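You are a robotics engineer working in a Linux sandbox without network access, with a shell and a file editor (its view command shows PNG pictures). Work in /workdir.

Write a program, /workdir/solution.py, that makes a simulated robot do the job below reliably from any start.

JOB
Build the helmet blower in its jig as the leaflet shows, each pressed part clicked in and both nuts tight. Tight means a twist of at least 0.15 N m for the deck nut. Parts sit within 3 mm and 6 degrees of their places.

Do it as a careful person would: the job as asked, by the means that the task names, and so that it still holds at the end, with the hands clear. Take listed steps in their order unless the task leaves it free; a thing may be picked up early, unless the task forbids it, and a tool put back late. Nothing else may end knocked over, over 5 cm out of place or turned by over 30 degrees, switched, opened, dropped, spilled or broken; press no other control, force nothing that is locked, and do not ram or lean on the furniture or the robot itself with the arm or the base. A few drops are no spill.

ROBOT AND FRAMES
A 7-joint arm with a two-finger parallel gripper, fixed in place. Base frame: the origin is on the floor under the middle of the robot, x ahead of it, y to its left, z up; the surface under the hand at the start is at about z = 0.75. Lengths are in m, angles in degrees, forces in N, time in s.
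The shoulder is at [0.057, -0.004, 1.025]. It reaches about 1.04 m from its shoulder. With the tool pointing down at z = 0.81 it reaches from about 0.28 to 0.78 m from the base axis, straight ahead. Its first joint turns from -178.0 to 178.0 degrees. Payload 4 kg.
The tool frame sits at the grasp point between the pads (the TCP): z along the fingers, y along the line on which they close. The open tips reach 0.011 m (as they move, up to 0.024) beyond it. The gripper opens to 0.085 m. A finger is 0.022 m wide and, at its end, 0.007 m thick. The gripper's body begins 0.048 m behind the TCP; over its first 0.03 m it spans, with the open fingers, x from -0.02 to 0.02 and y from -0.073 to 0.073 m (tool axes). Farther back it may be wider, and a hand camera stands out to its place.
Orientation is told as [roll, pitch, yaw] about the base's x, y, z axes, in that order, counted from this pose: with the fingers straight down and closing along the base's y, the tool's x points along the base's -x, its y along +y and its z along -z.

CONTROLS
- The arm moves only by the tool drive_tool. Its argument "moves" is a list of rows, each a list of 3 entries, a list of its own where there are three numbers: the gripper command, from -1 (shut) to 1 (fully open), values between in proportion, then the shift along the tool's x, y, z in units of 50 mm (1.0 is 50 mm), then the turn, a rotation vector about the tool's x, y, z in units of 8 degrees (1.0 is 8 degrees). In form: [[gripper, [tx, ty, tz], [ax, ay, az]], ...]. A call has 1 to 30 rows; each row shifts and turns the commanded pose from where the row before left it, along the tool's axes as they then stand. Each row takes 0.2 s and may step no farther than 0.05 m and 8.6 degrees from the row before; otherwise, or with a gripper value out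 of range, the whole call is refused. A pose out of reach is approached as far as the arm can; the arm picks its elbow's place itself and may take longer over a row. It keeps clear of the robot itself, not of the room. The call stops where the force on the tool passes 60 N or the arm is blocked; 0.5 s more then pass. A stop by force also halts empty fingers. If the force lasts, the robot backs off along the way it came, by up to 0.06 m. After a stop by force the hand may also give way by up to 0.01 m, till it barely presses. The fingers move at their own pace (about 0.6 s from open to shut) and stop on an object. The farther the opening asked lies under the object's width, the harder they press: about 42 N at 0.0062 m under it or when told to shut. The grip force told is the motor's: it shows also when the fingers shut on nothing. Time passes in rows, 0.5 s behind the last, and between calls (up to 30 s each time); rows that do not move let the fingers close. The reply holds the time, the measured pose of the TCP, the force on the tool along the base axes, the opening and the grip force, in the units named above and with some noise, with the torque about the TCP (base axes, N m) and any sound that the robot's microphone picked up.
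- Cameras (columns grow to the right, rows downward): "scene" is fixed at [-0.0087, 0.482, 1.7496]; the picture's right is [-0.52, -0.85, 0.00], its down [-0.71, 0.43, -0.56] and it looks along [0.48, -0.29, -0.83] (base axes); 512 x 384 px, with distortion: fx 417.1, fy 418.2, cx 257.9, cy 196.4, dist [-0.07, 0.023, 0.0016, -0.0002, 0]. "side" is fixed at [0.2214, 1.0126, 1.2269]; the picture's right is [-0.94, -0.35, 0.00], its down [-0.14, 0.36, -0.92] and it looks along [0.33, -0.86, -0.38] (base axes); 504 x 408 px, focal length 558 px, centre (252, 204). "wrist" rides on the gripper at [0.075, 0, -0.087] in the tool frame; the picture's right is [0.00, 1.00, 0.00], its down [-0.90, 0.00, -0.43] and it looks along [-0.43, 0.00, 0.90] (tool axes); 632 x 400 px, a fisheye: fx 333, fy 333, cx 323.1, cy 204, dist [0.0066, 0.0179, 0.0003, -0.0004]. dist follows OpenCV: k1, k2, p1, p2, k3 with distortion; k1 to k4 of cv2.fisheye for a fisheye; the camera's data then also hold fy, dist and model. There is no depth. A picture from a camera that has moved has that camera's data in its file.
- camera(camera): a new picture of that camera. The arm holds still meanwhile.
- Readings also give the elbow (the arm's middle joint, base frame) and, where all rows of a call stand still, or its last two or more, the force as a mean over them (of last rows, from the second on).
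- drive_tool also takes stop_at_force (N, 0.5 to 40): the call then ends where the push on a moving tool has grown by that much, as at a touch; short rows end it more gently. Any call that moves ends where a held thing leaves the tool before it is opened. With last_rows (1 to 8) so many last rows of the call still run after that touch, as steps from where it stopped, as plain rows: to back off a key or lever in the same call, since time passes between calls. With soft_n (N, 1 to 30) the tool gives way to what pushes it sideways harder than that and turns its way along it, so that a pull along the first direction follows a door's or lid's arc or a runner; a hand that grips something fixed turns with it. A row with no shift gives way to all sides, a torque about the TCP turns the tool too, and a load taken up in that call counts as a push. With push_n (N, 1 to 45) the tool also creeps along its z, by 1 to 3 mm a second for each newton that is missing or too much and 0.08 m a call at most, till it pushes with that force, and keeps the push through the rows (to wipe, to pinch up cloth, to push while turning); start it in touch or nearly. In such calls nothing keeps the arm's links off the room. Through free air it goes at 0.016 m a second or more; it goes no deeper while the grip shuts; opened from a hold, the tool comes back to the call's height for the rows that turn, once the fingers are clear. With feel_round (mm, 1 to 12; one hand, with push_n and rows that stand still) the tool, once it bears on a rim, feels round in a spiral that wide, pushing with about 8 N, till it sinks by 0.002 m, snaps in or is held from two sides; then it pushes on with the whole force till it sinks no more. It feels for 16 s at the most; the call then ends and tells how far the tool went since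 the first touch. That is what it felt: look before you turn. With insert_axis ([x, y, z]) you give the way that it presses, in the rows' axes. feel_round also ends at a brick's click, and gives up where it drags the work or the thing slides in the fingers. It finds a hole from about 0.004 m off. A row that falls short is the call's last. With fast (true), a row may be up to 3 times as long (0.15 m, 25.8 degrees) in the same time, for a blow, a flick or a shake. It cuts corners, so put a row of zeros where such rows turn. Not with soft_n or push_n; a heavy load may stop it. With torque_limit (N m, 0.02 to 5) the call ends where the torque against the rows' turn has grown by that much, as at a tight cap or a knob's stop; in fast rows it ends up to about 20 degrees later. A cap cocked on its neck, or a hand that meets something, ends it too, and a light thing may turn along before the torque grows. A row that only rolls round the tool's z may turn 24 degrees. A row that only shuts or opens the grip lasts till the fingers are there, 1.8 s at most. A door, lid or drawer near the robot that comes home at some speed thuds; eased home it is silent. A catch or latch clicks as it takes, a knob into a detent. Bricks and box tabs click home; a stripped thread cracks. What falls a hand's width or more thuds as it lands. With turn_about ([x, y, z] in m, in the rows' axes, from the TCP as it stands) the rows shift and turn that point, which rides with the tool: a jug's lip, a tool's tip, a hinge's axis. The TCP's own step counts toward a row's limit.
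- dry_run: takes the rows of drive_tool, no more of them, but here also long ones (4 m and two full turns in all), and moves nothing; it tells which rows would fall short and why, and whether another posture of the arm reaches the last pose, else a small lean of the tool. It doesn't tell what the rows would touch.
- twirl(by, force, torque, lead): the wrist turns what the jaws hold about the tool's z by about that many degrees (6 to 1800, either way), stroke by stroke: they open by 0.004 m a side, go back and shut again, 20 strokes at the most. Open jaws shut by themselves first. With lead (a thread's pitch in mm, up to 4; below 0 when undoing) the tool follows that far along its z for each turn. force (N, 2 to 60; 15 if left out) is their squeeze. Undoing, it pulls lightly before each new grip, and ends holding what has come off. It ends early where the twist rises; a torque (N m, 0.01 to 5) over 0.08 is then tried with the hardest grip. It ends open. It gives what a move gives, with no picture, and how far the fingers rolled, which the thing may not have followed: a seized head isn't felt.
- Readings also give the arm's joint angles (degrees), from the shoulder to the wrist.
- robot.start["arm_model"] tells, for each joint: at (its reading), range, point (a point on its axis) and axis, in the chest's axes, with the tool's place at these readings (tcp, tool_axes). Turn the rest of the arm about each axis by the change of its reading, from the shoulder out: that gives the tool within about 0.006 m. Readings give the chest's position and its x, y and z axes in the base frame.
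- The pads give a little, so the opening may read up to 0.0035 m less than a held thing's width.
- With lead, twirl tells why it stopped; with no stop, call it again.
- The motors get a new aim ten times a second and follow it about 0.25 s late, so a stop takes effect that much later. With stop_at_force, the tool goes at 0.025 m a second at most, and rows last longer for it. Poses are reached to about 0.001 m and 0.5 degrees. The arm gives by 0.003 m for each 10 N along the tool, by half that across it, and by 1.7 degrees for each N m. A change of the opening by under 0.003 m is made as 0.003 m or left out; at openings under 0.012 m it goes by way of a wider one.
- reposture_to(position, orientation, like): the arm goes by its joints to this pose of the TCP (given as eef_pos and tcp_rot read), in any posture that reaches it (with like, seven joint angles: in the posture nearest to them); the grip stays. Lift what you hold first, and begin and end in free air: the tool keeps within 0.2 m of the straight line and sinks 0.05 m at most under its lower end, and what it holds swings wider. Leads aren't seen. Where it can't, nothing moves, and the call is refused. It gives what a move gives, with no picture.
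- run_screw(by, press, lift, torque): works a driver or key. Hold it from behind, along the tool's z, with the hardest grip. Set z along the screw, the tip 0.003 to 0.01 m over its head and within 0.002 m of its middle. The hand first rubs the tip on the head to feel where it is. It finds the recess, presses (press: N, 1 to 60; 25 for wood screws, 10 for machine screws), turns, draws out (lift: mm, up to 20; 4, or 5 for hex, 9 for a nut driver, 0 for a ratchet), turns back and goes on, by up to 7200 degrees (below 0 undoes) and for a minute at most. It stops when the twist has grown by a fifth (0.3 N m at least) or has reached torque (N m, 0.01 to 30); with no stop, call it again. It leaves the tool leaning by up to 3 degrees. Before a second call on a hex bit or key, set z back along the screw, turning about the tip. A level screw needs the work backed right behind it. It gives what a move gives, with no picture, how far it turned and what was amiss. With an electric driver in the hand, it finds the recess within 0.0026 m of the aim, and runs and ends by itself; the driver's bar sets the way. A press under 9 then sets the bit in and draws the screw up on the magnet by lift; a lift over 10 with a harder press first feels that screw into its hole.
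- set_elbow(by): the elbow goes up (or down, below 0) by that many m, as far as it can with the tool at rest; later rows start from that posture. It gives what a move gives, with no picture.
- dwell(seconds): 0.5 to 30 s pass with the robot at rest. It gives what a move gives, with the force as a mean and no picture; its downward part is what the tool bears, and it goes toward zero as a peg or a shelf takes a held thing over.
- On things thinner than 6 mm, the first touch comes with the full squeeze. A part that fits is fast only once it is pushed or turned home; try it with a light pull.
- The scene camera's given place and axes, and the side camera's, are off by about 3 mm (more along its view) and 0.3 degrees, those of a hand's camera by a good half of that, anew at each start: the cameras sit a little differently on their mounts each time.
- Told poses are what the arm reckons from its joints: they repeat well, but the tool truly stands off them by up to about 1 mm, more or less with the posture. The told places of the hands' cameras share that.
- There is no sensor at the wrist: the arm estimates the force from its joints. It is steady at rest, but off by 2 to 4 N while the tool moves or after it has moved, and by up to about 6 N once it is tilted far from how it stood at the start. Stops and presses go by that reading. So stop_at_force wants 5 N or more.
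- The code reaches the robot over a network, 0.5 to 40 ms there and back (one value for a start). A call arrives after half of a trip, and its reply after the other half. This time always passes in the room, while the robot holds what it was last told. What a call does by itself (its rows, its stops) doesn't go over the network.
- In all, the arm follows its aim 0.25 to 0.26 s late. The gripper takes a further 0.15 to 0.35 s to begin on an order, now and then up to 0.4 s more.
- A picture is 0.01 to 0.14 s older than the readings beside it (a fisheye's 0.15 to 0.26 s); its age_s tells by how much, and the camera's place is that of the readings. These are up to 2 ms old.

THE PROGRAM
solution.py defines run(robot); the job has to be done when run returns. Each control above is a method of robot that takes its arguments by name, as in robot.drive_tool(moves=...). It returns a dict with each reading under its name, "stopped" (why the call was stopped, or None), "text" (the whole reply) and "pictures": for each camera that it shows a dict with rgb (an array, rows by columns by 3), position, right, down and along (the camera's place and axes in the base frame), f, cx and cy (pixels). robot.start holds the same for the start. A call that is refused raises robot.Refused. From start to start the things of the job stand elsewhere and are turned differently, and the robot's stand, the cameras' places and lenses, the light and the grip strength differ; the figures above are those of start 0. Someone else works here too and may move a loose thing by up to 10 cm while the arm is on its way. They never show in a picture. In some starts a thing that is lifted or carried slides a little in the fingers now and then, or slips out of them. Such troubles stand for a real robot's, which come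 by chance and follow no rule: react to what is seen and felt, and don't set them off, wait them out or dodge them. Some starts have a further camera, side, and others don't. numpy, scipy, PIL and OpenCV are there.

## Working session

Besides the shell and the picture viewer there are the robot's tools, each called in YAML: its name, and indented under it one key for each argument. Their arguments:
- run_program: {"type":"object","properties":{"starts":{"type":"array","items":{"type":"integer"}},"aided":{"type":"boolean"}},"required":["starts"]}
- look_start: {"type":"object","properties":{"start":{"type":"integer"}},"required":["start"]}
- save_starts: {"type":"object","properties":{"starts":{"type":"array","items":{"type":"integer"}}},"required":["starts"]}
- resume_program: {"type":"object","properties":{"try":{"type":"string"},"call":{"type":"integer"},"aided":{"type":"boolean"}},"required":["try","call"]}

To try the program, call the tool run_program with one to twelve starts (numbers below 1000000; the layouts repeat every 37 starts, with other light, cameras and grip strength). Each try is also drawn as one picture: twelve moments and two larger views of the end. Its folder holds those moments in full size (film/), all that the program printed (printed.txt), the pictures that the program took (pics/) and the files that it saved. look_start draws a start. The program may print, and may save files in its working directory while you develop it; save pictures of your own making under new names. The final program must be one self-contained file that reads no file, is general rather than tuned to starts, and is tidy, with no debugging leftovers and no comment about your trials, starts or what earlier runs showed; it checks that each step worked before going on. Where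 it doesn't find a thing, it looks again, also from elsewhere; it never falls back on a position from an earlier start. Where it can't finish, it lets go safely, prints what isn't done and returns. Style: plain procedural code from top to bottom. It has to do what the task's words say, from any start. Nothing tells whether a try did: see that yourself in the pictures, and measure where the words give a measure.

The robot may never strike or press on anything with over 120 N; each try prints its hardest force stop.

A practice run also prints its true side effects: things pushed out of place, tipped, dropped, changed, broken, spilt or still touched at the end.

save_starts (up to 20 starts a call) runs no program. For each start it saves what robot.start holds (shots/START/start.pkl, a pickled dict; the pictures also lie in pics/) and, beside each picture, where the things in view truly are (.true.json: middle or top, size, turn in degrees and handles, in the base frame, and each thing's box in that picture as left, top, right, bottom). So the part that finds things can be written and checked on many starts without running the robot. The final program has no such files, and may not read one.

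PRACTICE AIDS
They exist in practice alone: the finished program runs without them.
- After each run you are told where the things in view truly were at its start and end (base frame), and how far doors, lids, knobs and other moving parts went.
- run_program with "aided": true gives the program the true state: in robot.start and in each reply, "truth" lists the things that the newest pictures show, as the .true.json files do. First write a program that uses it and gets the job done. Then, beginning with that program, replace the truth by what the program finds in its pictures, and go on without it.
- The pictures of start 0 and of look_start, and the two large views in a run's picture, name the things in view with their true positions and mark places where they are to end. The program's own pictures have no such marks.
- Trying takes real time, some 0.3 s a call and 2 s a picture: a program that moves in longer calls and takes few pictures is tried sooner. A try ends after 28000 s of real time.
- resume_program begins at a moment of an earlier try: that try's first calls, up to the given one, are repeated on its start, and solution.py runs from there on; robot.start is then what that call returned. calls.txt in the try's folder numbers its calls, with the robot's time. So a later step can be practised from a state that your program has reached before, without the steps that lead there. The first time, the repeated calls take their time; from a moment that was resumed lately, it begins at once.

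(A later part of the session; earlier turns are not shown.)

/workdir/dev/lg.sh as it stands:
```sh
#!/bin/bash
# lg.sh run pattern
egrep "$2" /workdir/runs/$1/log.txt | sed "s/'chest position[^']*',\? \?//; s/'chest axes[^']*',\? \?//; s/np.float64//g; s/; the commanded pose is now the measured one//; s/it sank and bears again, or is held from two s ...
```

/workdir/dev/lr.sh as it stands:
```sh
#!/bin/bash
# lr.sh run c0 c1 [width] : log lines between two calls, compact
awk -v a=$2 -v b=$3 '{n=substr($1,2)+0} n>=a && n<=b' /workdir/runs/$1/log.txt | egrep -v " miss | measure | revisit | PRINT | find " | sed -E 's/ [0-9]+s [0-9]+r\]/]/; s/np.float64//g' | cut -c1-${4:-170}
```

run_program:
  starts: [111,112,113,114,115,116,117,119,120,121,122,123]
  aided: true

```text
start 111: the program ran to its end; ended at 1147 s after 627 calls; force stops 0; side effects: none; picture: runs/015_start111/film.png
truly, at the start (base frame, m): air filter middle [0.562, -0.115, 0.78], turned -90.0 degrees; air filter middle [0.562, -0.16, 0.78], turned -90.0 degrees; blower deck middle [0.472, 0.228, 0.785], turned 167.0 degrees; heater ring middle [0.562, -0.22, 0.771], turned -90.0 degrees; fan motor middle [0.477, -0.12, 0.777], turned -90.0 degrees; fan middle [0.48, -0.196, 0.767], turned -90.0 degrees; thermal cutout middle [0.477, -0.265, 0.77], turned -90.0 degrees; timer middle [0.455, -0.336, 0.766], turned 125.0 degrees; deck nut middle [0.493, 0.353, 0.762], turned -171.0 degrees; deck nut middle [0.478, 0.472, 0.756], turned 35.0 degrees; air duct middle [0.562, -0.3, 0.801], turned -90.0 degrees; nozzle guard middle [0.438, -0.41, 0.772], turned -98.0 degrees; timer wheel middle [0.504, -0.397, 0.763], turned 102.0 degrees; liner prop middle [0.53, 0.355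, 0.798], turned -90.0 degrees; liner prop middle [0.58, 0.355, 0.798], turned -90.0 degrees; liner prop middle [0.53, 0.41, 0.798], turned -90.0 degrees
truly, at the end (base frame, m): air filter middle [0.522, -0.05, 0.784], turned -91.0 degrees; air filter middle [0.523, 0.092, 0.784], turned 89.0 degrees; blower deck middle [0.522, 0.021, 0.803], turned -90.0 degrees; heater ring middle [0.522, 0.021, 0.833], turned -45.0 degrees; fan motor middle [0.522, 0.021, 0.781], turned -45.0 degrees; fan middle [0.522, 0.02, 0.802], turned -60.0 degrees; thermal cutout middle [0.478, 0.051, 0.774], turned -91.0 degrees; timer middle [0.478, -0.009, 0.794], turned -90.0 degrees; deck nut middle [0.522, -0.031, 0.824], turned 111.0 degrees; deck nut middle [0.523, 0.073, 0.824], turned 17.0 degrees; air duct middle [0.522, 0.021, 0.863], turned -60.0 degrees; nozzle guard middle [0.522, 0.021, 0.918], turned -135.0 degrees; timer wheel middle [0.478, -0.009, 0.826], turned 149.0 degrees; liner prop middle [0.568, -0.049, 0.861], turned -120.0 degrees; liner prop middle [0.474, -0.049, 0.861], turned -120.0 degrees; liner prop middle [0.569, 0.091, 0.861], turned -120.0 degrees

start 112: the program ran to its end; ended at 1257 s after 680 calls; force stops 0; side effects: none; picture: runs/015_start112/film.png
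truly, at the start (base frame, m): air filter middle [0.387, -0.479, 0.78], turned -135.0 degrees; air filter middle [0.355, -0.51, 0.78], turned -135.0 degrees; blower deck middle [0.535, -0.172, 0.785], turned 42.0 degrees; heater ring middle [0.313, -0.553, 0.771], turned -135.0 degrees; fan motor middle [0.475, -0.495, 0.765], turned -106.0 degrees; fan middle [0.288, -0.467, 0.767], turned 48.0 degrees; thermal cutout middle [0.221, -0.525, 0.77], turned -135.0 degrees; timer middle [0.122, -0.654, 0.765], turned 89.0 degrees; deck nut middle [0.703, 0.025, 0.759], turned -121.0 degrees; deck nut middle [0.808, -0.089, 0.762], turned 142.0 degrees; air duct middle [0.256, -0.609, 0.801], turned -135.0 degrees; nozzle guard middle [0.194, -0.699, 0.774], turned 20.0 degrees; timer wheel middle [0.159, -0.578, 0.763], turned -147.0 degrees; liner prop middle [0.697, -0.124, 0.798], turned -135.0 degrees; liner prop middle [0.732, -0.159, 0.798], turned -135.0 degrees; liner prop middle [0.735, -0.085, 0.798], turned -135.0 degrees
truly, at the end (base frame, m): air filter middle [0.404, -0.405, 0.784], turned -135.0 degrees; air filter middle [0.505, -0.306, 0.784], turned 45.0 degrees; blower deck middle [0.454, -0.354, 0.803], turned -136.0 degrees; heater ring middle [0.454, -0.355, 0.833], turned -90.0 degrees; fan motor middle [0.454, -0.355, 0.781], turned 35.0 degrees; fan middle [0.454, -0.355, 0.802], turned 64.0 degrees; thermal cutout middle [0.445, -0.303, 0.774], turned -135.0 degrees; timer middle [0.402, -0.345, 0.795], turned 45.0 degrees; deck nut middle [0.417, -0.392, 0.824], turned -145.0 degrees; deck nut middle [0.491, -0.319, 0.824], turned 122.0 degrees; air duct middle [0.454, -0.354, 0.863], turned -104.0 degrees; nozzle guard middle [0.454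, -0.354, 0.918], turned 60.0 degrees; timer wheel middle [0.401, -0.344, 0.826], turned -102.0 degrees; liner prop middle [0.437, -0.437, 0.861], turned -166.0 degrees; liner prop middle [0.371, -0.37, 0.861], turned -166.0 degrees; liner prop middle [0.537, -0.339, 0.861], turned -150.0 degrees

start 113: the program ran to its end; ended at 1257 s after 694 calls; force stops 0; side effects: none; picture: runs/015_start113/film.png
truly, at the start (base frame, m): air filter middle [0.352, -0.585, 0.78], turned -135.0 degrees; air filter middle [0.32, -0.617, 0.78], turned -135.0 degrees; blower deck middle [0.535, -0.276, 0.785], turned -12.0 degrees; heater ring middle [0.277, -0.659, 0.771], turned -135.0 degrees; fan motor middle [0.288, -0.528, 0.777], turned -135.0 degrees; fan middle [0.217, -0.601, 0.767], turned 106.0 degrees; thermal cutout middle [0.478, -0.537, 0.76], turned 18.0 degrees; timer middle [0.105, -0.644, 0.766], turned -115.0 degrees; deck nut middle [0.636, -0.143, 0.762], turned -78.0 degrees; deck nut middle [0.76, -0.161, 0.756], turned 46.0 degrees; air duct middle [0.221, -0.716, 0.801], turned -135.0 degrees; nozzle guard middle [0.14, -0.813, 0.773], turned 40.0 degrees; timer wheel middle [0.086, -0.745, 0.763], turned -7.0 degrees; liner prop middle [0.661, -0.23, 0.798], turned -135.0 degrees; liner prop middle [0.697, -0.265, 0.798], turned -135.0 degrees; liner prop middle [0.7, -0.191, 0.798], turned -135.0 degrees
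truly, at the end (base frame, m): air filter middle [0.368, -0.512, 0.784], turned -135.0 degrees; air filter middle [0.469, -0.412, 0.784], turned -135.0 degrees; blower deck middle [0.419, -0.46, 0.803], turned -135.0 degrees; heater ring middle [0.419, -0.46, 0.833], turned -90.0 degrees; fan motor middle [0.419, -0.461, 0.781], turned -150.0 degrees; fan middle [0.419, -0.461, 0.802], turned 130.0 degrees; thermal cutout middle [0.409, -0.409, 0.774], turned 45.0 degrees; timer middle [0.367, -0.451, 0.794], turned -135.0 degrees; deck nut middle [0.382, -0.498, 0.824], turned -157.0 degrees; deck nut middle [0.456, -0.425, 0.824], turned -92.0 degrees; air duct middle [0.419, -0.46, 0.863], turned -105.0 degrees; nozzle guard middle [0.419, -0.46, 0.918], turned 90.0 degrees; timer wheel middle [0.367, -0.451, 0.826], turned 23.0 degrees; liner prop middle [0.402, -0.543, 0.861], turned 179.0 degrees; liner prop middle [0.336, -0.476, 0.861], turned -165.0 degrees; liner prop middle [0.502, -0.444, 0.861], turned -165.0 degrees

start 114: the program ran to its end; ended at 1283 s after 697 calls; force stops 0; side effects: none; picture: runs/015_start114/film.png
truly, at the start (base frame, m): air filter middle [0.387, -0.479, 0.78], turned -135.0 degrees; air filter middle [0.355, -0.51, 0.78], turned -135.0 degrees; blower deck middle [0.541, -0.153, 0.785], turned -116.0 degrees; heater ring middle [0.313, -0.553, 0.771], turned -135.0 degrees; fan motor middle [0.323, -0.422, 0.777], turned -135.0 degrees; fan middle [0.272, -0.478, 0.767], turned -135.0 degrees; thermal cutout middle [0.198, -0.529, 0.763], turned 47.0 degrees; timer middle [0.166, -0.512, 0.763], turned 106.0 degrees; deck nut middle [0.768, -0.039, 0.76], turned 149.0 degrees; deck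 nut middle [0.812, -0.074, 0.756], turned -141.0 degrees; air duct middle [0.256, -0.609, 0.801], turned -135.0 degrees; nozzle guard middle [0.176, -0.706, 0.773], turned -33.0 degrees; timer wheel middle [0.108, -0.625, 0.763], turned -166.0 degrees; liner prop middle [0.697, -0.124, 0.798], turned -135.0 degrees; liner prop middle [0.732, -0.159, 0.798], turned -135.0 degrees; liner prop middle [0.735, -0.085, 0.798], turned -135.0 degrees
truly, at the end (base frame, m): air filter middle [0.403, -0.406, 0.784], turned -135.0 degrees; air filter middle [0.504, -0.306, 0.784], turned 45.0 degrees; blower deck middle [0.454, -0.355, 0.803], turned -135.0 degrees; heater ring middle [0.454, -0.354, 0.833], turned -90.0 degrees; fan motor middle [0.454, -0.356, 0.781], turned -90.0 degrees; fan middle [0.454, -0.356, 0.802], turned -121.0 degrees; thermal cutout middle [0.444, -0.303, 0.774], turned 45.0 degrees; timer middle [0.401, -0.346, 0.794], turned 45.0 degrees; deck nut middle [0.417, -0.392, 0.824], turned 19.0 degrees; deck nut middle [0.491, -0.319, 0.824], turned -175.0 degrees; air duct middle [0.454, -0.355, 0.863], turned -105.0 degrees; nozzle guard middle [0.454, -0.355, 0.918], turned 60.0 degrees; timer wheel middle [0.401, -0.346, 0.826], turned -137.0 degrees; liner prop middle [0.437, -0.437, 0.861], turned -166.0 degrees; liner prop middle [0.371, -0.371, 0.861], turned -166.0 degrees; liner prop middle [0.536, -0.338, 0.861], turned -165.0 degrees

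start 115: the program ran to its end; ended at 1231 s after 671 calls; force stops 0; side effects: none; picture: runs/015_start115/film.png
truly, at the start (base frame, m): air filter middle [0.53, -0.193, 0.78], turned 91.0 degrees; air filter middle [0.562, -0.26, 0.78], turned -90.0 degrees; blower deck middle [0.444, 0.139, 0.785], turned -16.0 degrees; heater ring middle [0.562, -0.32, 0.771], turned -90.0 degrees; fan motor middle [0.669, -0.125, 0.765], turned 164.0 degrees; fan middle [0.48, -0.296, 0.767], turned -90.0 degrees; thermal cutout middle [0.501, -0.351, 0.763], turned -43.0 degrees; timer middle [0.429, -0.406, 0.763], turned 178.0 degrees; deck nut middle [0.477, 0.313, 0.762], turned -148.0 degrees; deck nut middle [0.573, 0.353, 0.762], turned -163.0 degrees; air duct middle [0.562, -0.4, 0.801], turned -90.0 degrees; nozzle guard middle [0.533, -0.494, 0.774], turned -94.0 degrees; timer wheel middle [0.603, -0.502, 0.763], turned -5.0 degrees; liner prop middle [0.53, 0.255, 0.798], turned -90.0 degrees; liner prop middle [0.58, 0.255, 0.798], turned -90.0 degrees; liner prop middle [0.53, 0.31, 0.798], turned -90.0 degrees
truly, at the end (base frame, m): air filter middle [0.522, -0.151, 0.784], turned 90.0 degrees; air filter middle [0.522, -0.009, 0.784], turned -90.0 degrees; blower deck middle [0.522, -0.079, 0.803], turned -90.0 degrees; heater ring middle [0.521, -0.078, 0.833], turned -60.0 degrees; fan motor middle [0.522, -0.08, 0.781], turned -63.0 degrees; fan middle [0.523, -0.08, 0.802], turned -75.0 degrees; thermal cutout middle [0.479, -0.049, 0.774], turned 90.0 degrees; timer middle [0.478, -0.109, 0.794], turned -90.0 degrees; deck nut middle [0.522, -0.132, 0.824], turned 113.0 degrees; deck nut middle [0.523, -0.028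, 0.824], turned 90.0 degrees; air duct middle [0.522, -0.079, 0.863], turned -60.0 degrees; nozzle guard middle [0.522, -0.079, 0.918], turned -45.0 degrees; timer wheel middle [0.478, -0.109, 0.826], turned 23.0 degrees; liner prop middle [0.568, -0.149, 0.861], turned -136.0 degrees; liner prop middle [0.474, -0.149, 0.861], turned -136.0 degrees; liner prop middle [0.569, -0.009, 0.861], turned -121.0 degrees

start 116: the program ran to its end; ended at 1399 s after 755 calls; force stops 0; side effects: none; picture: runs/015_start116/film.png
truly, at the start (base frame, m): air filter middle [0.281, -0.585, 0.78], turned -135.0 degrees; air filter middle [0.249, -0.617, 0.78], turned -135.0 degrees; blower deck middle [0.459, -0.279, 0.785], turned -26.0 degrees; heater ring middle [0.207, -0.659, 0.771], turned -135.0 degrees; fan motor middle [0.217, -0.528, 0.777], turned -135.0 degrees; fan middle [0.166, -0.584, 0.767], turned -135.0 degrees; thermal cutout middle [0.112, -0.605, 0.763], turned 18.0 degrees; timer middle [0.019, -0.68, 0.766], turned 122.0 degrees; deck nut middle [0.564, -0.194, 0.762], turned 170.0 degrees; deck nut middle [0.712, -0.19, 0.759], turned 62.0 degrees; air duct middle [0.15, -0.716, 0.801], turned -135.0 degrees; nozzle guard middle [0.054, -0.774, 0.774], turned 58.0 degrees; timer wheel middle [0.04, -0.636, 0.757], turned 40.0 degrees; liner prop middle [0.59, -0.23, 0.798], turned -135.0 degrees; liner prop middle [0.626, -0.265, 0.798], turned -135.0 degrees; liner prop middle [0.629, -0.191, 0.798], turned -135.0 degrees
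truly, at the end (base frame, m): air filter middle [0.297, -0.511, 0.784], turned -135.0 degrees; air filter middle [0.398, -0.412, 0.784], turned -135.0 degrees; blower deck middle [0.348, -0.461, 0.803], turned -135.0 degrees; heater ring middle [0.349, -0.461, 0.833], turned -106.0 degrees; fan motor middle [0.348, -0.462, 0.781], turned -135.0 degrees; fan middle [0.348, -0.462, 0.802], turned -120.0 degrees; thermal cutout middle [0.338, -0.409, 0.774], turned 44.0 degrees; timer middle [0.296, -0.451, 0.795], turned -135.0 degrees; deck nut middle [0.311, -0.498, 0.824], turned 95.0 degrees; deck nut middle [0.385, -0.425, 0.824], turned -73.0 degrees; air duct middle [0.348, -0.461, 0.863], turned -135.0 degrees; nozzle guard middle [0.348, -0.461, 0.918], turned 89.0 degrees; timer wheel middle [0.295, -0.451, 0.826], turned 39.0 degrees; liner prop middle [0.331, -0.543, 0.861], turned -165.0 degrees; liner prop middle [0.265, -0.476, 0.861], turned 150.0 degrees; liner prop middle [0.431, -0.445, 0.861], turned -166.0 degrees

start 117: the program ran to its end; ended at 1708 s after 938 calls; force stops 0; side effects: none; picture: runs/015_start117/film.png
truly, at the start (base frame, m): air filter middle [0.678, -0.245, 0.78], turned -95.0 degrees; air filter middle [0.662, -0.31, 0.78], turned -90.0 degrees; blower deck middle [0.564, 0.105, 0.785], turned 173.0 degrees; heater ring middle [0.645, -0.383, 0.771], turned 164.0 degrees; fan motor middle [0.58, -0.287, 0.771], turned -81.0 degrees; fan middle [0.58, -0.346, 0.767], turned -90.0 degrees; thermal cutout middle [0.566, -0.44, 0.763], turned 128.0 degrees; timer middle [0.538, -0.479, 0.766], turned 125.0 degrees; deck nut middle [0.549, -0.011, 0.762], turned 125.0 degrees; deck nut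 middle [0.672, 0.304, 0.762], turned 130.0 degrees; air duct middle [0.662, -0.45, 0.801], turned -90.0 degrees; nozzle guard middle [0.653, -0.559, 0.774], turned 127.0 degrees; timer wheel middle [0.531, -0.568, 0.76], turned 22.0 degrees; liner prop middle [0.63, 0.205, 0.798], turned -90.0 degrees; liner prop middle [0.68, 0.205, 0.798], turned -90.0 degrees; liner prop middle [0.63, 0.26, 0.798], turned -90.0 degrees
truly, at the end (base frame, m): air filter middle [0.623, -0.202, 0.784], turned -90.0 degrees; air filter middle [0.623, -0.06, 0.784], turned -90.0 degrees; blower deck middle [0.624, -0.131, 0.803], turned -90.0 degrees; heater ring middle [0.623, -0.132, 0.833], turned -166.0 degrees; fan motor middle [0.623, -0.13, 0.781], turned 121.0 degrees; fan middle [0.623, -0.131, 0.802], turned -75.0 degrees; thermal cutout middle [0.579, -0.1, 0.774], turned 90.0 degrees; timer middle [0.579, -0.161, 0.794], turned 89.0 degrees; deck nut middle [0.623, -0.078, 0.824], turned -119.0 degrees; deck nut middle [0.672, 0.304, 0.762], turned 130.0 degrees; air duct middle [0.624, -0.131, 0.863], turned -75.0 degrees; nozzle guard middle [0.624, -0.131, 0.918], turned 150.0 degrees; timer wheel middle [0.579, -0.161, 0.826], turned 22.0 degrees; liner prop middle [0.671, -0.201, 0.861], turned -119.0 degrees; liner prop middle [0.577, -0.201, 0.861], turned -121.0 degrees; liner prop middle [0.671, -0.061, 0.861], turned -120.0 degrees
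STUCK the right nut does not come tight on the deck

start 119: the program ran to its end; ended at 1215 s after 671 calls; force stops 0; side effects: none; picture: runs/015_start119/film.png
truly, at the start (base frame, m): air filter middle [0.422, -0.514, 0.78], turned -135.0 degrees; air filter middle [0.39, -0.546, 0.78], turned -135.0 degrees; blower deck middle [0.64, -0.24, 0.785], turned -135.0 degrees; heater ring middle [0.348, -0.588, 0.771], turned -135.0 degrees; fan motor middle [0.359, -0.457, 0.777], turned -135.0 degrees; fan middle [0.307, -0.513, 0.767], turned -135.0 degrees; thermal cutout middle [0.256, -0.56, 0.77], turned -135.0 degrees; timer middle [0.179, -0.417, 0.76], turned 6.0 degrees; deck nut middle [0.691, -0.118, 0.762], turned -135.0 degrees; deck nut middle [0.622, -0.124, 0.756], turned 43.0 degrees; air duct middle [0.291, -0.645, 0.801], turned -135.0 degrees; nozzle guard middle [0.231, -0.705, 0.774], turned -135.0 degrees; timer wheel middle [0.182, -0.668, 0.763], turned -32.0 degrees; liner prop middle [0.732, -0.159, 0.798], turned -135.0 degrees; liner prop middle [0.767, -0.194, 0.798], turned -135.0 degrees; liner prop middle [0.771, -0.12, 0.798], turned -135.0 degrees
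truly, at the end (base frame, m): air filter middle [0.439, -0.441, 0.784], turned -135.0 degrees; air filter middle [0.54, -0.341, 0.784], turned 45.0 degrees; blower deck middle [0.489, -0.39, 0.803], turned -136.0 degrees; heater ring middle [0.489, -0.39, 0.833], turned -90.0 degrees; fan motor middle [0.489, -0.391, 0.781], turned -90.0 degrees; fan middle [0.489, -0.391, 0.802], turned -121.0 degrees; thermal cutout middle [0.48, -0.339, 0.774], turned -135.0 degrees; timer middle [0.437, -0.381, 0.794], turned 45.0 degrees; deck nut middle [0.526, -0.354, 0.824], turned -126.0 degrees; deck nut middle [0.452, -0.428, 0.824], turned -21.0 degrees; air duct middle [0.489, -0.39, 0.863], turned -106.0 degrees; nozzle guard middle [0.489, -0.39, 0.918], turned -104.0 degrees; timer wheel middle [0.437, -0.381, 0.826], turned -3.0 degrees; liner prop middle [0.472, -0.473, 0.861], turned -170.0 degrees; liner prop middle [0.407, -0.405, 0.861], turned -166.0 degrees; liner prop middle [0.572, -0.375, 0.861], turned -151.0 degrees

start 120: the program ran to its end; ended at 1149 s after 639 calls; force stops 0; side effects: none; picture: runs/015_start120/film.png
truly, at the start (base frame, m): air filter middle [0.316, -0.549, 0.78], turned -135.0 degrees; air filter middle [0.284, -0.581, 0.78], turned -135.0 degrees; blower deck middle [0.534, -0.275, 0.785], turned -135.0 degrees; heater ring middle [0.25, -0.637, 0.771], turned 126.0 degrees; fan motor middle [0.253, -0.493, 0.777], turned -135.0 degrees; fan middle [0.201, -0.548, 0.767], turned -135.0 degrees; thermal cutout middle [0.15, -0.595, 0.77], turned -135.0 degrees; timer middle [0.126, -0.57, 0.767], turned -1.0 degrees; deck nut middle [0.426, -0.162, 0.756], turned 99.0 degrees; deck nut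 middle [0.641, -0.081, 0.762], turned 63.0 degrees; air duct middle [0.185, -0.68, 0.801], turned -135.0 degrees; nozzle guard middle [0.096, -0.734, 0.774], turned -35.0 degrees; timer wheel middle [0.069, -0.641, 0.763], turned 130.0 degrees; liner prop middle [0.626, -0.194, 0.798], turned -135.0 degrees; liner prop middle [0.661, -0.23, 0.798], turned -135.0 degrees; liner prop middle [0.665, -0.155, 0.798], turned -135.0 degrees
truly, at the end (base frame, m): air filter middle [0.334, -0.477, 0.784], turned -135.0 degrees; air filter middle [0.435, -0.376, 0.784], turned -135.0 degrees; blower deck middle [0.384, -0.425, 0.803], turned -135.0 degrees; heater ring middle [0.385, -0.425, 0.833], turned 169.0 degrees; fan motor middle [0.384, -0.426, 0.781], turned -135.0 degrees; fan middle [0.384, -0.427, 0.802], turned -135.0 degrees; thermal cutout middle [0.374, -0.374, 0.774], turned -135.0 degrees; timer middle [0.332, -0.416, 0.794], turned 45.0 degrees; deck nut middle [0.347, -0.463, 0.824], turned 21.0 degrees; deck nut middle [0.421, -0.389, 0.824], turned -28.0 degrees; air duct middle [0.384, -0.425, 0.863], turned -120.0 degrees; nozzle guard middle [0.384, -0.425, 0.918], turned -14.0 degrees; timer wheel middle [0.332, -0.416, 0.826], turned 173.0 degrees; liner prop middle [0.368, -0.508, 0.861], turned 179.0 degrees; liner prop middle [0.302, -0.441, 0.861], turned 179.0 degrees; liner prop middle [0.467, -0.409, 0.861], turned -165.0 degrees

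start 121: the program ran to its end; ended at 1819 s after 986 calls; force stops 0; side effects: none; picture: runs/015_start121/film.png
truly, at the start (base frame, m): air filter middle [0.423, -0.623, 0.756], turned -27.0 degrees; air filter middle [0.284, -0.652, 0.78], turned -135.0 degrees; blower deck middle [0.534, -0.346, 0.785], turned -135.0 degrees; heater ring middle [0.274, -0.699, 0.771], turned 50.0 degrees; fan motor middle [0.253, -0.564, 0.777], turned -135.0 degrees; fan middle [0.201, -0.619, 0.767], turned -135.0 degrees; thermal cutout middle [0.162, -0.706, 0.763], turned -31.0 degrees; timer middle [0.03, -0.719, 0.766], turned -150.0 degrees; deck nut middle [0.47, -0.277, 0.756], turned -164.0 degrees; deck nut middle [0.6, -0.211, 0.762], turned 104.0 degrees; air duct middle [0.221, -0.733, 0.784], turned 40.0 degrees; nozzle guard middle [0.136, -0.769, 0.774], turned -50.0 degrees; timer wheel middle [0.115, -0.698, 0.763], turned -54.0 degrees; liner prop middle [0.626, -0.265, 0.798], turned -135.0 degrees; liner prop middle [0.661, -0.3, 0.798], turned -135.0 degrees; liner prop middle [0.665, -0.226, 0.798], turned -135.0 degrees
truly, at the end (base frame, m): 
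STUCK the cutout could not be fitted

start 122: the program ran to its end; ended at 1379 s after 774 calls; force stops 0; side effects: none; picture: runs/015_start122/film.png
truly, at the start (base frame, m): air filter middle [0.544, -0.197, 0.78], turned 88.0 degrees; air filter middle [0.562, -0.26, 0.78], turned -90.0 degrees; blower deck middle [0.522, 0.133, 0.785], turned -90.0 degrees; heater ring middle [0.562, -0.32, 0.771], turned -90.0 degrees; fan motor middle [0.481, -0.209, 0.771], turned 7.0 degrees; fan middle [0.48, -0.296, 0.767], turned -90.0 degrees; thermal cutout middle [0.477, -0.365, 0.77], turned -90.0 degrees; timer middle [0.461, -0.463, 0.766], turned 25.0 degrees; deck nut middle [0.427, 0.255, 0.756], turned 179.0 degrees; deck nut middle [0.471, 0.357, 0.762], turned 14.0 degrees; air duct middle [0.534, -0.389, 0.784], turned 173.0 degrees; nozzle guard middle [0.521, -0.478, 0.774], turned -179.0 degrees; timer wheel middle [0.462, -0.515, 0.763], turned -123.0 degrees; liner prop middle [0.53, 0.255, 0.798], turned -90.0 degrees; liner prop middle [0.58, 0.255, 0.798], turned -90.0 degrees; liner prop middle [0.53, 0.31, 0.798], turned -90.0 degrees
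truly, at the end (base frame, m): air filter middle [0.522, -0.151, 0.784], turned 90.0 degrees; air filter middle [0.523, -0.009, 0.784], turned -90.0 degrees; blower deck middle [0.522, -0.08, 0.803], turned -90.0 degrees; heater ring middle [0.522, -0.08, 0.833], turned -30.0 degrees; fan motor middle [0.522, -0.08, 0.781], turned -144.0 degrees; fan middle [0.523, -0.08, 0.802], turned -82.0 degrees; thermal cutout middle [0.479, -0.05, 0.774], turned -90.0 degrees; timer middle [0.478, -0.11, 0.794], turned 90.0 degrees; deck nut middle [0.522, -0.132, 0.824], turned 131.0 degrees; deck nut middle [0.523, -0.028, 0.824], turned -53.0 degrees; air duct middle [0.522, -0.08, 0.863], turned 119.0 degrees; nozzle guard middle [0.522, -0.08, 0.918], turned -151.0 degrees; timer wheel middle [0.478, -0.11, 0.826], turned -109.0 degrees; liner prop middle [0.569, -0.15, 0.861], turned -138.0 degrees; liner prop middle [0.475, -0.15, 0.861], turned -137.0 degrees; liner prop middle [0.569, -0.01, 0.861], turned -121.0 degrees

start 123: the program ran to its end; ended at 1254 s after 680 calls; force stops 0; side effects: none; picture: runs/015_start123/film.png
truly, at the start (base frame, m): air filter middle [0.351, -0.585, 0.78], turned -135.0 degrees; air filter middle [0.32, -0.617, 0.78], turned -135.0 degrees; blower deck middle [0.549, -0.314, 0.785], turned 58.0 degrees; heater ring middle [0.277, -0.659, 0.771], turned -135.0 degrees; fan motor middle [0.273, -0.516, 0.771], turned -43.0 degrees; fan middle [0.236, -0.584, 0.767], turned -135.0 degrees; thermal cutout middle [0.185, -0.631, 0.77], turned -135.0 degrees; timer middle [0.146, -0.67, 0.79], turned -135.0 degrees; deck nut middle [0.635, -0.202, 0.762], turned 118.0 degrees; deck nut middle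 [0.696, -0.124, 0.762], turned 19.0 degrees; air duct middle [0.221, -0.716, 0.801], turned -135.0 degrees; nozzle guard middle [0.128, -0.812, 0.772], turned 35.0 degrees; timer wheel middle [0.165, -0.749, 0.763], turned -4.0 degrees; liner prop middle [0.661, -0.23, 0.798], turned -135.0 degrees; liner prop middle [0.697, -0.265, 0.798], turned -135.0 degrees; liner prop middle [0.7, -0.191, 0.798], turned -135.0 degrees
truly, at the end (base frame, m): air filter middle [0.368, -0.512, 0.784], turned -135.0 degrees; air filter middle [0.469, -0.412, 0.784], turned 45.0 degrees; blower deck middle [0.419, -0.461, 0.803], turned -136.0 degrees; heater ring middle [0.419, -0.462, 0.833], turned -90.0 degrees; fan motor middle [0.419, -0.462, 0.781], turned 75.0 degrees; fan middle [0.419, -0.462, 0.802], turned -105.0 degrees; thermal cutout middle [0.409, -0.409, 0.774], turned -135.0 degrees; timer middle [0.366, -0.452, 0.794], turned -135.0 degrees; deck nut middle [0.382, -0.499, 0.824], turned 39.0 degrees; deck nut middle [0.456, -0.425, 0.824], turned -44.0 degrees; air duct middle [0.419, -0.461, 0.863], turned -120.0 degrees; nozzle guard middle [0.419, -0.461, 0.918], turned 90.0 degrees; timer wheel middle [0.367, -0.452, 0.826], turned -34.0 degrees; liner prop middle [0.402, -0.544, 0.861], turned 165.0 degrees; liner prop middle [0.336, -0.477, 0.861], turned 152.0 degrees; liner prop middle [0.502, -0.446, 0.861], turned -165.0 degrees
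```

```bash
cd /workdir; for s in 111 112 113 114 115 116 117 119 120 121 122 123; do echo "== $s"; dev/lg.sh 015_start$s "fallen|TROUBLE the|STUCK|plan.*None|way out|topple|MISSED|no click|not found \['" 170 | head -30; done
```

```text
== 111
== 112
== 113
== 114
== 115
== 116
[229 407s 649r] TROUBLE the cutout does not click in this way up None
[241 430s 680r] way out [0. 0.] 1.5456633685672136 1.5456633685672136
== 117
[199 343s 542r] TROUBLE the cutout is no longer where it was None
[248 437s 695r] TROUBLE the cutout does not click in this way up None
[260 458s 733r] way out [0. 0.] 1.2518949854658685 1.2518949854658685
[445 806s 1190r] TROUBLE the right nut is not between the fingers None
[460 831s 1209r] TROUBLE the right nut is not between the fingers None
[475 856s 1230r] TROUBLE the right nut is not between the fingers None
[490 882s 1253r] TROUBLE the right nut is not between the fingers None
[505 908s 1274r] TROUBLE the right nut is not between the fingers None
[520 933s 1295r] TROUBLE the right nut is not between the fingers None
[535 960s 1315r] TROUBLE the right nut is not between the fingers None
[550 986s 1334r] TROUBLE the right nut is not between the fingers None
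[565 1011s 1355r] TROUBLE the right nut is not between the fingers None
[571 1022s 1363r] STUCK the right nut does not come tight on the deck
[591 1052s 1414r] fallen left nut 0.48 ('(115.8,-54.0,5.1 yaw91.9 tilt92.8)', 'T(0.4,-2.4,-5.1 z[0.752, 0.781] tilt90 yaw-88.0)')
[600 1086s 1450r] plan left nut topple c7.5 w22 tipz3.0 m2/5 lean33/27 wrist25/-11 to(182.6,-167.8,0.3 yaw58.1 tilt35.0)
== 119
[142 247s 396r] TROUBLE the timer is no longer where it was None
[202 353s 535r] TROUBLE the arm did not get where it was sent None
== 120
== 121
[220 394s 598r] plan cutout None
[284 541s 840r] TROUBLE the cutout does not click in this way up None
[296 562s 869r] way out [0. 3.] 1.2638524468285262 1.826614979372979
[541 1004s 1411r] STUCK the cutout could not be fitted
== 122
[65 120s 176r] TROUBLE the arm did not get where it was sent stopped in row 4: the held thing left the tool
[263 466s 699r] MISSED duct 0.14 (311.2,-32.1,28.1 yaw92.9 tilt89.7) T(-0.2,-20.2,0.1 z[0.744, 0.824] tilt90 yaw92.0)
[263 466s 699r] TROUBLE the duct is not seen where it was None
[270 479s 714r] MISSED duct 0.26 (311.2,-32.1,28.1 yaw92.9 tilt89.7) T(-0.2,-20.2,0.1 z[0.744, 0.824] tilt90 yaw92.0)
[275 490s 731r] MISSED cutout 0.16 (285.5,-44.0,0.0 yaw2.2 tilt0.1) T(1.1,-0.6,-0.3 z[0.756, 0.784] tilt0 yaw-90.0)
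[295 528s 795r] TROUBLE the cutout is not seen where it was None
[308 551s 829r] TROUBLE the fingers met something on the way down to the cutout stopped in row 3: the force on the tool changed by as much as was asked; the commanded pos
[588 1045s 1735r] MISSED duct 0.38 (290.6,-30.9,28.5 yaw91.9 tilt90.0) T(0.2,3.5,0.3 z[0.747, 0.821] tilt90 yaw101.0)
[598 1066s 1763r] way out [0. 3.] 0.30000000000000004 4.907954596545398
== 123
```

```bash
cd /workdir; dev/lr.sh 015_start117 395 470 230; echo ...; dev/lr.sh 015_start117 560 640 200 | head -40; egrep "heard" runs/015_start117/calls_full.txt | awk '$1>400 && $1<600' | cut -c1-300
```

```text
[396] shut 2 18.2 0.1 [-1.0, -1.2, 0.8] T(49.0,59.5,58.1 z[0.752, 0.781] tilt90 yaw-88.0)
[402] shut 3 18.2 0.0 [-1.5, -0.2, 1.9] T(49.0,59.5,58.1 z[0.752, 0.781] tilt90 yaw-88.0)
[408] shut 4 18.2 0.1 [0.5, -1.0, -0.9] T(49.0,59.5,58.1 z[0.752, 0.781] tilt90 yaw-88.0)
[414] shut 5 18.2 0.1 [-2.6, -0.6, 0.2] T(49.0,59.5,58.1 z[0.752, 0.781] tilt90 yaw-88.0)
[420] shut 6 18.2 0.0 [-1.0, -1.3, 0.3] T(49.0,59.5,58.1 z[0.752, 0.781] tilt90 yaw-88.0)
[426] shut 7 18.2 0.0 [-0.2, -0.6, 0.0] T(49.0,59.5,58.1 z[0.752, 0.781] tilt90 yaw-88.0)
[432] shut 8 18.2 0.1 [0.2, -0.1, 0.3] T(49.0,59.5,58.1 z[0.752, 0.781] tilt90 yaw-88.0)
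[438] shut 9 18.2 0.0 [0.1, -0.6, -1.2] T(49.0,59.5,58.1 z[0.752, 0.781] tilt90 yaw-88.0)
[444] shut 10 16.3 0.0 [0.5, -2.1, -0.2] T(49.0,59.5,58.1 z[0.752, 0.781] tilt90 yaw-88.0)
[445] TROUBLE the right nut is not between the fingers None
[453] shut 10 18.2 0.0 [-0.8, 0.0, 1.6] T(49.0,59.5,58.1 z[0.752, 0.781] tilt90 yaw-88.0)
[459] shut 11 16.3 0.0 [-0.2, -2.7, 1.3] T(49.0,59.5,58.1 z[0.752, 0.781] tilt90 yaw-88.0)
[460] TROUBLE the right nut is not between the fingers None
[468] shut 11 18.2 0.0 [-0.6, -0.7, 1.5] T(49.0,59.5,58.1 z[0.752, 0.781] tilt90 yaw-88.0)
...
[564] shut 18 16.3 0.0 [0.6, -0.4, -0.1] T(49.0,59.5,58.1 z[0.752, 0.781] tilt90 yaw-88.0)
[565] TROUBLE the right nut is not between the fingers None
[571] STUCK the right nut does not come tight on the deck
[573] CHECKPOINT left nut peakMB 236
[578] inspect left nut 0.13 (52.6,6.4,62.0 yaw-14.9 tilt0.0) moved [-2.7 5.3 -0.0 -0.2 0.2 -0.0] T(54.8,60.6,58.1 z[0.752, 0.781] tilt90 yaw-88.0)
[591] fallen left nut 0.48 ('(115.8,-54.0,5.1 yaw91.9 tilt92.8)', 'T(0.4,-2.4,-5.1 z[0.752, 0.781] tilt90 yaw-88.0)')
[600] inspect left nut 0.35 (114.5,-53.1,10.9 yaw91.9 tilt88.6) moved [-5.8 1.3 0.7 0.0 -4.1 -0.2] T(1.3,-1.2,1.2 z[0.752, 0.781] tilt90 yaw-88.0)
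[600] plan left nut topple c7.5 w22 tipz3.0 m2/5 lean33/27 wrist25/-11 to(182.6,-167.8,0.3 yaw58.1 tilt35.0)
[602] hover 0.51 [-0.0 0.3 -1.8 0.7 -0.0 -0.0] T(3.1,-0.9,1.2 z[0.752, 0.781] tilt90 yaw-88.0)
[605] grip 20.5 of 22.0 38.9 [0.1 1.2 0.8 -0.1 0.0 0.2]
[608] put -2.3 [-0.6, -2.1, -1.5] False T(1.4,0.1,-0.7 z[0.749, 0.775] tilt34 yaw-76.0)
[628] inspect left nut 0.47 (181.5,-168.0,-5.9 yaw0.0 tilt0.6) moved [-0.3 -2.0 0.1 0.5 0.5 0.0] T(0.4,-0.5,0.3 z[0.75, 0.762] tilt0 yaw-71.0)
[628] plan left nut seat c2.4 w22 tipz4.0 m5/5 lean1/0 wrist38/-37
[630] hover 0.53 [0.2 2.3 -0.0 0.0 -0.0 -0.0] T(2.7,-0.7,0.3 z[0.75, 0.762] tilt0 yaw-71.0)
[633] grip 20.5 of 22.0 39.0 [-0.2 0.1 0.2 -0.1 -0.0 0.0]
[638] host 0.71 [1.4 0.4 0.0 -0.0 -0.0 0.1] 0.74
[639] lined [-0.3 0.5 0.0 0.1 0.0 0.1] T(2.0,-1.2,-0.2 z[0.833, 0.845] tilt1 yaw-114.0)
[640] entered 6.1 of 9.0 [-0.1 0.2 -6.1 0.1 0.0 0.1] [0.0, 0.1, 0.4] False T(2.4,-1.2,0.1 z[0.824, 0.836] tilt0 yaw-114.0)
```

```bash
cd /workdir; dev/lr.sh 015_start121 208 400 230; tail -15 runs/015_start121/log.txt | cut -c1-200
```

```text
[208] pressed 0 3.2 [0.0 -0.6 -3.2 0.3 0.1 0.1] [-0.8, 4.1, 13.0] False T(0.5,-0.2,-0.1 z[0.763, 0.832] tilt0 yaw-136.0)
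[214] poked 28 -0.6 [0.1 -0.5 0.6 0.1 -0.2 -0.0] [-0.2, 1.0, 2.3] True True ['heard: snap'] T(0.4,-0.2,0.7 z[0.76, 0.829] tilt0 yaw-136.0)
[215] CHECKPOINT cutout peakMB 240
[220] inspect cutout 0.55 (291.2,-10.6,6.8 yaw13.7 tilt90.0) moved [0.1 0.2 -0.4 1.3 -0.4 -0.4] T(0.8,-0.7,0.2 z[0.756, 0.77] tilt90 yaw-31.0)
[220] plan cutout None
[225] inspect duct 0.56 (279.8,8.9,28.4 yaw87.9 tilt90.0) moved [0.5 0.8 0.2 -0.0 -0.4 -0.0] T(1.5,-0.7,0.8 z[0.748, 0.819] tilt89 yaw40.0)
[225] plan neighbour duct bench c2.4 w57 tipz62.0 m5/5 lean42/48 wrist32/-68 to(180.0,-170.0,-6.0 yaw-104.9 tilt0.0)
[227] hover 0.65 [0.3 -0.0 -0.2 -0.0 -0.2 -0.0] T(1.5,-0.9,0.8 z[0.748, 0.819] tilt89 yaw40.0)
[230] grip 55.2 of 57.0 31.6 [0.2 0.2 0.7 0.2 -0.1 -0.1]
[233] put -1.6 [2.4, -1.4, 2.2] False T(-0.8,0.5,0.4 z[0.75, 0.84] tilt0 yaw-135.0)
[240] inspect cutout 0.58 (291.9,-10.9,6.8 yaw14.3 tilt90.0) moved [-0.5 -0.0 0.6 0.0 0.6 -0.0] T(0.2,-1.1,0.2 z[0.756, 0.77] tilt90 yaw-31.0)
[240] plan cutout bench c4.8 w24 tipz16.0 m5/5 lean28/62 wrist-40/-92 to(300.0,-230.0,-6.0 yaw-144.9 tilt0.0)
[242] hover 0.81 [0.1 0.0 0.2 0.0 -0.2 0.0] T(0.3,-0.9,0.2 z[0.756, 0.77] tilt90 yaw-31.0)
[245] grip 23.9 of 24.0 39.5 [0.1 -0.2 -0.2 -0.0 -0.1 0.0]
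[248] put -0.9 [2.2, 0.1, 1.4] True T(-0.1,0.2,0.3 z[0.75, 0.778] tilt180 yaw-101.0)
[255] inspect cutout 0.65 (300.1,-229.0,-6.0 yaw-145.7 tilt0.0) moved [-0.6 -0.7 -0.0 0.0 0.0 -0.8] T(0.5,-0.5,0.3 z[0.75, 0.778] tilt180 yaw-101.0)
[255] plan cutout seat c1.0 w24 tipz17.0 m5/5 lean0/0 wrist84/10
[257] hover 0.72 [-0.1 0.0 -0.0 0.0 0.0 0.1] T(0.5,-0.6,0.3 z[0.75, 0.778] tilt180 yaw-101.0)
[260] grip 23.9 of 24.0 32.0 [0.2 0.3 0.2 -0.2 -0.1 0.0]
[265] host 0.58 [1.0 0.6 -0.0 -0.0 -0.0 -0.1] 0.42
[266] lined [-0.3 -0.1 0.0 0.1 -0.1 -0.2] T(0.7,-0.2,0.8 z[0.773, 0.801] tilt180 yaw-135.0)
[267] entered 8.3 of 8.0 [0.1 -0.3 -8.3 0.1 -0.1 -0.2] [1.5, -0.8, 0.6] False T(1.1,-0.3,0.4 z[0.768, 0.796] tilt180 yaw-135.0)
[269] leaned 8.2 [1.6, -0.8, 0.2] False
[270] felt 0.4 [-1.1 -1.9 -0.4 0.0 0.1 0.8] ['chest position: [-0.0002, 0.0, 1.0247]', 'chest axes: [[1.0, 0.0, 0.0001], [0.0, 1.0, -0.0002], [-0.0001, 0.0002, 1.0]]'] False T(0.4,-0.5,0.5 z[0.76, 0.788] tilt180 yaw-136.0)
[271] pressed 0 0.3 [-0.7 -1.5 -0.3 0.2 0.0 -0.3] [-1.2, 4.9, 14.9] False T(0.4,0.1,0.4 z[0.76, 0.788] tilt180 yaw-135.0)
[279] poked 28 -0.4 [0.4 0.0 0.4 -0.1 -0.1 0.2] [-0.1, 0.8, 3.2] True False [] T(1.3,0.8,0.1 z[0.76, 0.788] tilt180 yaw-135.0)
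[283] poked 40 -0.5 [1.0 0.1 0.5 -0.1 -0.1 0.1] [1.1, 0.4, 3.4] True False [] T(0.3,0.8,0.1 z[0.76, 0.788] tilt180 yaw-135.0)
[284] TROUBLE the cutout does not click in this way up None
[291] inspect cutout 0.56 (-29.3,-42.9,31.7 yaw0.6 tilt180.0) moved [1.1 -1.1 -0.0 -0.0 0.3 -0.4] T(0.2,-0.7,0.1 z[0.76, 0.788] tilt180 yaw-135.0)
[291] plan cutout bench c1.8 w24 tipz16.0 m5/5 lean0/0 wrist10/5 to(300.0,-230.0,21.7 yaw-44.9 tilt180.0)
[293] hover 0.62 [0.2 0.3 0.0 0.0 -0.0 0.6] T(-0.1,-0.7,0.1 z[0.76, 0.788] tilt180 yaw-135.0)
[296] grip 23.9 of 24.0 39.4 [-0.2 0.1 0.4 0.1 0.1 -0.1]
[296] way out [0. 3.] 1.2638524468285262 1.826614979372979
[299] put -0.4 [0.7, 0.5, 0.9] True T(-0.1,0.2,0.3 z[0.75, 0.778] tilt180 yaw-180.0)
[306] inspect cutout 0.67 (300.3,-229.6,21.7 yaw-45.1 tilt180.0) moved [-0.1 -0.5 0.0 -0.0 0.0 0.2] 
[306] plan cutout bench c0.7 w24 tipz20.0 m5/5 lean0/0 wrist5/5 to(300.0,-230.0,21.7 yaw-44.9 tilt180.0)
[308] hover 0.73 [-0.0 -0.0 0.0 -0.0 0.0 -0.1] 
[311] grip 23.9 of 24.0 31.8 [0.0 0.3 -0.2 0.0 -0.1 0.2]
[314] put -0.3 [0.3, -0.1, 0.5] True T(0.9,0.2,0.3 z[0.75, 0.778] tilt180 yaw-179.0)
[321] inspect cutout 0.56 (300.8,-229.7,21.7 yaw-44.6 tilt180.0) moved [0.4 -0.8 -0.0 0.0 -0.0 -0.3] T(0.5,-0.6,0.3 z[0.75, 0.778] tilt180 yaw-180.0)
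[321] plan cutout bench c0.7 w24 tipz20.0 m5/5 lean0/0 wrist6/5 to(300.0,-230.0,21.7 yaw-44.9 tilt180.0)
[323] hover 0.68 [0.1 -0.0 0.0 0.0 -0.0 0.0] T(0.4,-0.6,0.3 z[0.75, 0.778] tilt180 yaw-180.0)
[326] grip 23.9 of 24.0 32.3 [0.2 0.0 -0.9 -0.2 0.2 0.0]
[329] put -0.0 [0.5, -1.1, 0.2] True T(-0.1,-0.8,0.3 z[0.75, 0.778] tilt180 yaw-180.0)
[336] inspect cutout 0.63 (300.2,-230.2,21.7 yaw-45.4 tilt180.0) moved [0.3 -0.0 -0.0 -0.0 0.0 0.5] 
[336] plan cutout bench c0.7 w24 tipz20.0 m5/5 lean0/0 wrist5/5 to(300.0,-230.0,21.7 yaw-44.9 tilt180.0)
[338] hover 0.75 [-0.1 0.1 0.0 -0.0 -0.0 -0.9] 
[341] grip 23.9 of 24.0 31.4 [0.3 0.1 0.1 -0.1 -0.1 0.1]
[344] put 0.1 [0.3, -0.1, 0.4] True T(0.9,-0.8,0.3 z[0.75, 0.778] tilt180 yaw-180.0)
[351] inspect cutout 0.61 (300.7,-230.2,21.7 yaw-43.9 tilt180.0) moved [0.6 -0.4 -0.0 0.0 -0.0 -1.1] T(0.3,-1.1,0.3 z[0.75, 0.778] tilt180 yaw-180.0)
[351] plan cutout bench c0.7 w24 tipz20.0 m5/5 lean0/0 wrist6/5 to(300.0,-230.0,21.7 yaw-44.9 tilt180.0)
[353] hover 0.74 [-0.4 0.4 0.0 0.0 -0.0 0.3] T(0.8,-0.7,0.3 z[0.75, 0.778] tilt180 yaw-180.0)
[356] grip 23.9 of 24.0 31.5 [-0.4 0.4 0.2 0.1 -0.1 0.1]
[359] put 0.1 [-0.3, -0.4, 0.3] True T(0.9,-0.8,0.3 z[0.75, 0.778] tilt180 yaw180.0)
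[366] inspect cutout 0.59 (300.7,-230.2,21.7 yaw-43.6 tilt180.0) moved [0.6 -0.4 -0.0 0.0 -0.0 -1.3] T(0.3,-1.2,0.3 z[0.75, 0.778] tilt180 yaw180.0)
[366] plan cutout bench c0.7 w24 tipz20.0 m5/5 lean0/0 wrist7/5 to(300.0,-230.0,21.7 yaw-44.9 tilt180.0)
[368] hover 0.71 [0.1 0.2 0.0 -0.0 0.0 1.5] T(0.2,-1.0,0.3 z[0.75, 0.778] tilt180 yaw180.0)
[371] grip 23.9 of 24.0 32.4 [-0.2 0.6 -0.0 0.1 0.0 0.2]
[374] put -0.2 [0.6, 1.6, 4.1] False T(0.9,-0.8,0.3 z[0.75, 0.778] tilt180 yaw-180.0)
[381] inspect cutout 0.64 (300.5,-229.9,21.7 yaw-44.4 tilt180.0) moved [0.2 -0.4 -0.0 0.0 -0.0 -0.5] T(0.7,-1.2,0.3 z[0.75, 0.778] tilt180 yaw-180.0)
[381] plan cutout bench c0.7 w24 tipz20.0 m5/5 lean0/0 wrist6/5 to(300.0,-230.0,21.7 yaw-44.9 tilt180.0)
[383] hover 0.71 [-0.0 0.4 0.0 -0.0 -0.0 -0.0] T(0.7,-0.8,0.3 z[0.75, 0.778] tilt180 yaw-180.0)
[386] grip 23.9 of 24.0 32.0 [0.0 -0.3 -0.0 -0.0 0.1 -0.1]
[389] put -0.4 [0.2, 0.3, 4.2] False T(-0.1,-0.8,0.3 z[0.75, 0.778] tilt180 yaw-180.0)
[396] inspect cutout 0.57 (299.8,-230.2,21.7 yaw-44.5 tilt180.0) moved [-0.0 0.3 -0.0 -0.0 -0.0 -0.5] 
[396] plan cutout bench c0.7 w24 tipz20.0 m5/5 lean0/0 wrist6/5 to(300.0,-230.0,21.7 yaw-44.9 tilt180.0)
[398] hover 0.75 [0.2 0.2 0.0 -0.0 -0.0 -0.6] 
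[955 1770s 2627r] CHECKPOINT prop 4 peakMB 240
[960 1780s 2636r] measure 0.47(-390.1,57.9,0.3 yaw-0.0 tilt0.3) 0.55(-389.8,57.6,0.0 yaw-0.0 tilt0.0)
[960 1780s 2636r] inspect prop 4 0.55 (-389.8,57.6,0.0 yaw-0.0 tilt0.0) moved [0.3 0.1 0.3 0.1 -0.2 -0.0] 
[960 1780s 2636r] plan prop 4 seat c2.9 w18 tipz67.4 m5/5 lean0/0 wrist7/5
[962 1783s 2639r] hover 0.62 [0.2 -0.0 -0.0 -0.0 0.0 0.0] 
[965 1788s 2643r] grip 17.7 of 17.6 30.1 [0.3 -0.2 -0.4 -0.1 0.0 -0.2]
[970 1794s 2650r] host 0.86 [0.3 -0.1 0.0 -0.0 0.0 -0.1] 0.19
[971 1795s 2651r] lined [0.2 0.3 0.0 0.0 0.1 0.1] 
[972 1797s 2653r] entered 8.4 of 9.0 [0.5 0.3 -8.4 0.0 0.1 0.1] [-0.4, -1.2, 0.2] False 
[974 1800s 2657r] leaned 4.3 [0.3, -0.3, -1.4] False
[975 1802s 2659r] pressed 0 1.1 [1.0 -0.3 -1.1 0.0 0.1 0.0] [-1.1, 0.3, 7.7] False 
[976 1803s 2661r] pressed 0 0.9 [1.5 -0.2 -0.9 0.0 0.4 0.0] [-0.9, 0.6, 11.8] False 
[982 1814s 2674r] poked 28 -0.8 [1.3 0.3 0.8 0.1 0.2 -0.1] [-0.8, 1.5, 1.1] True True ['heard: snap'] 
[983 1816s 2675r] PRINT The blower is built.
[986 1819s 2678r] FINISHED ['cutout']
```

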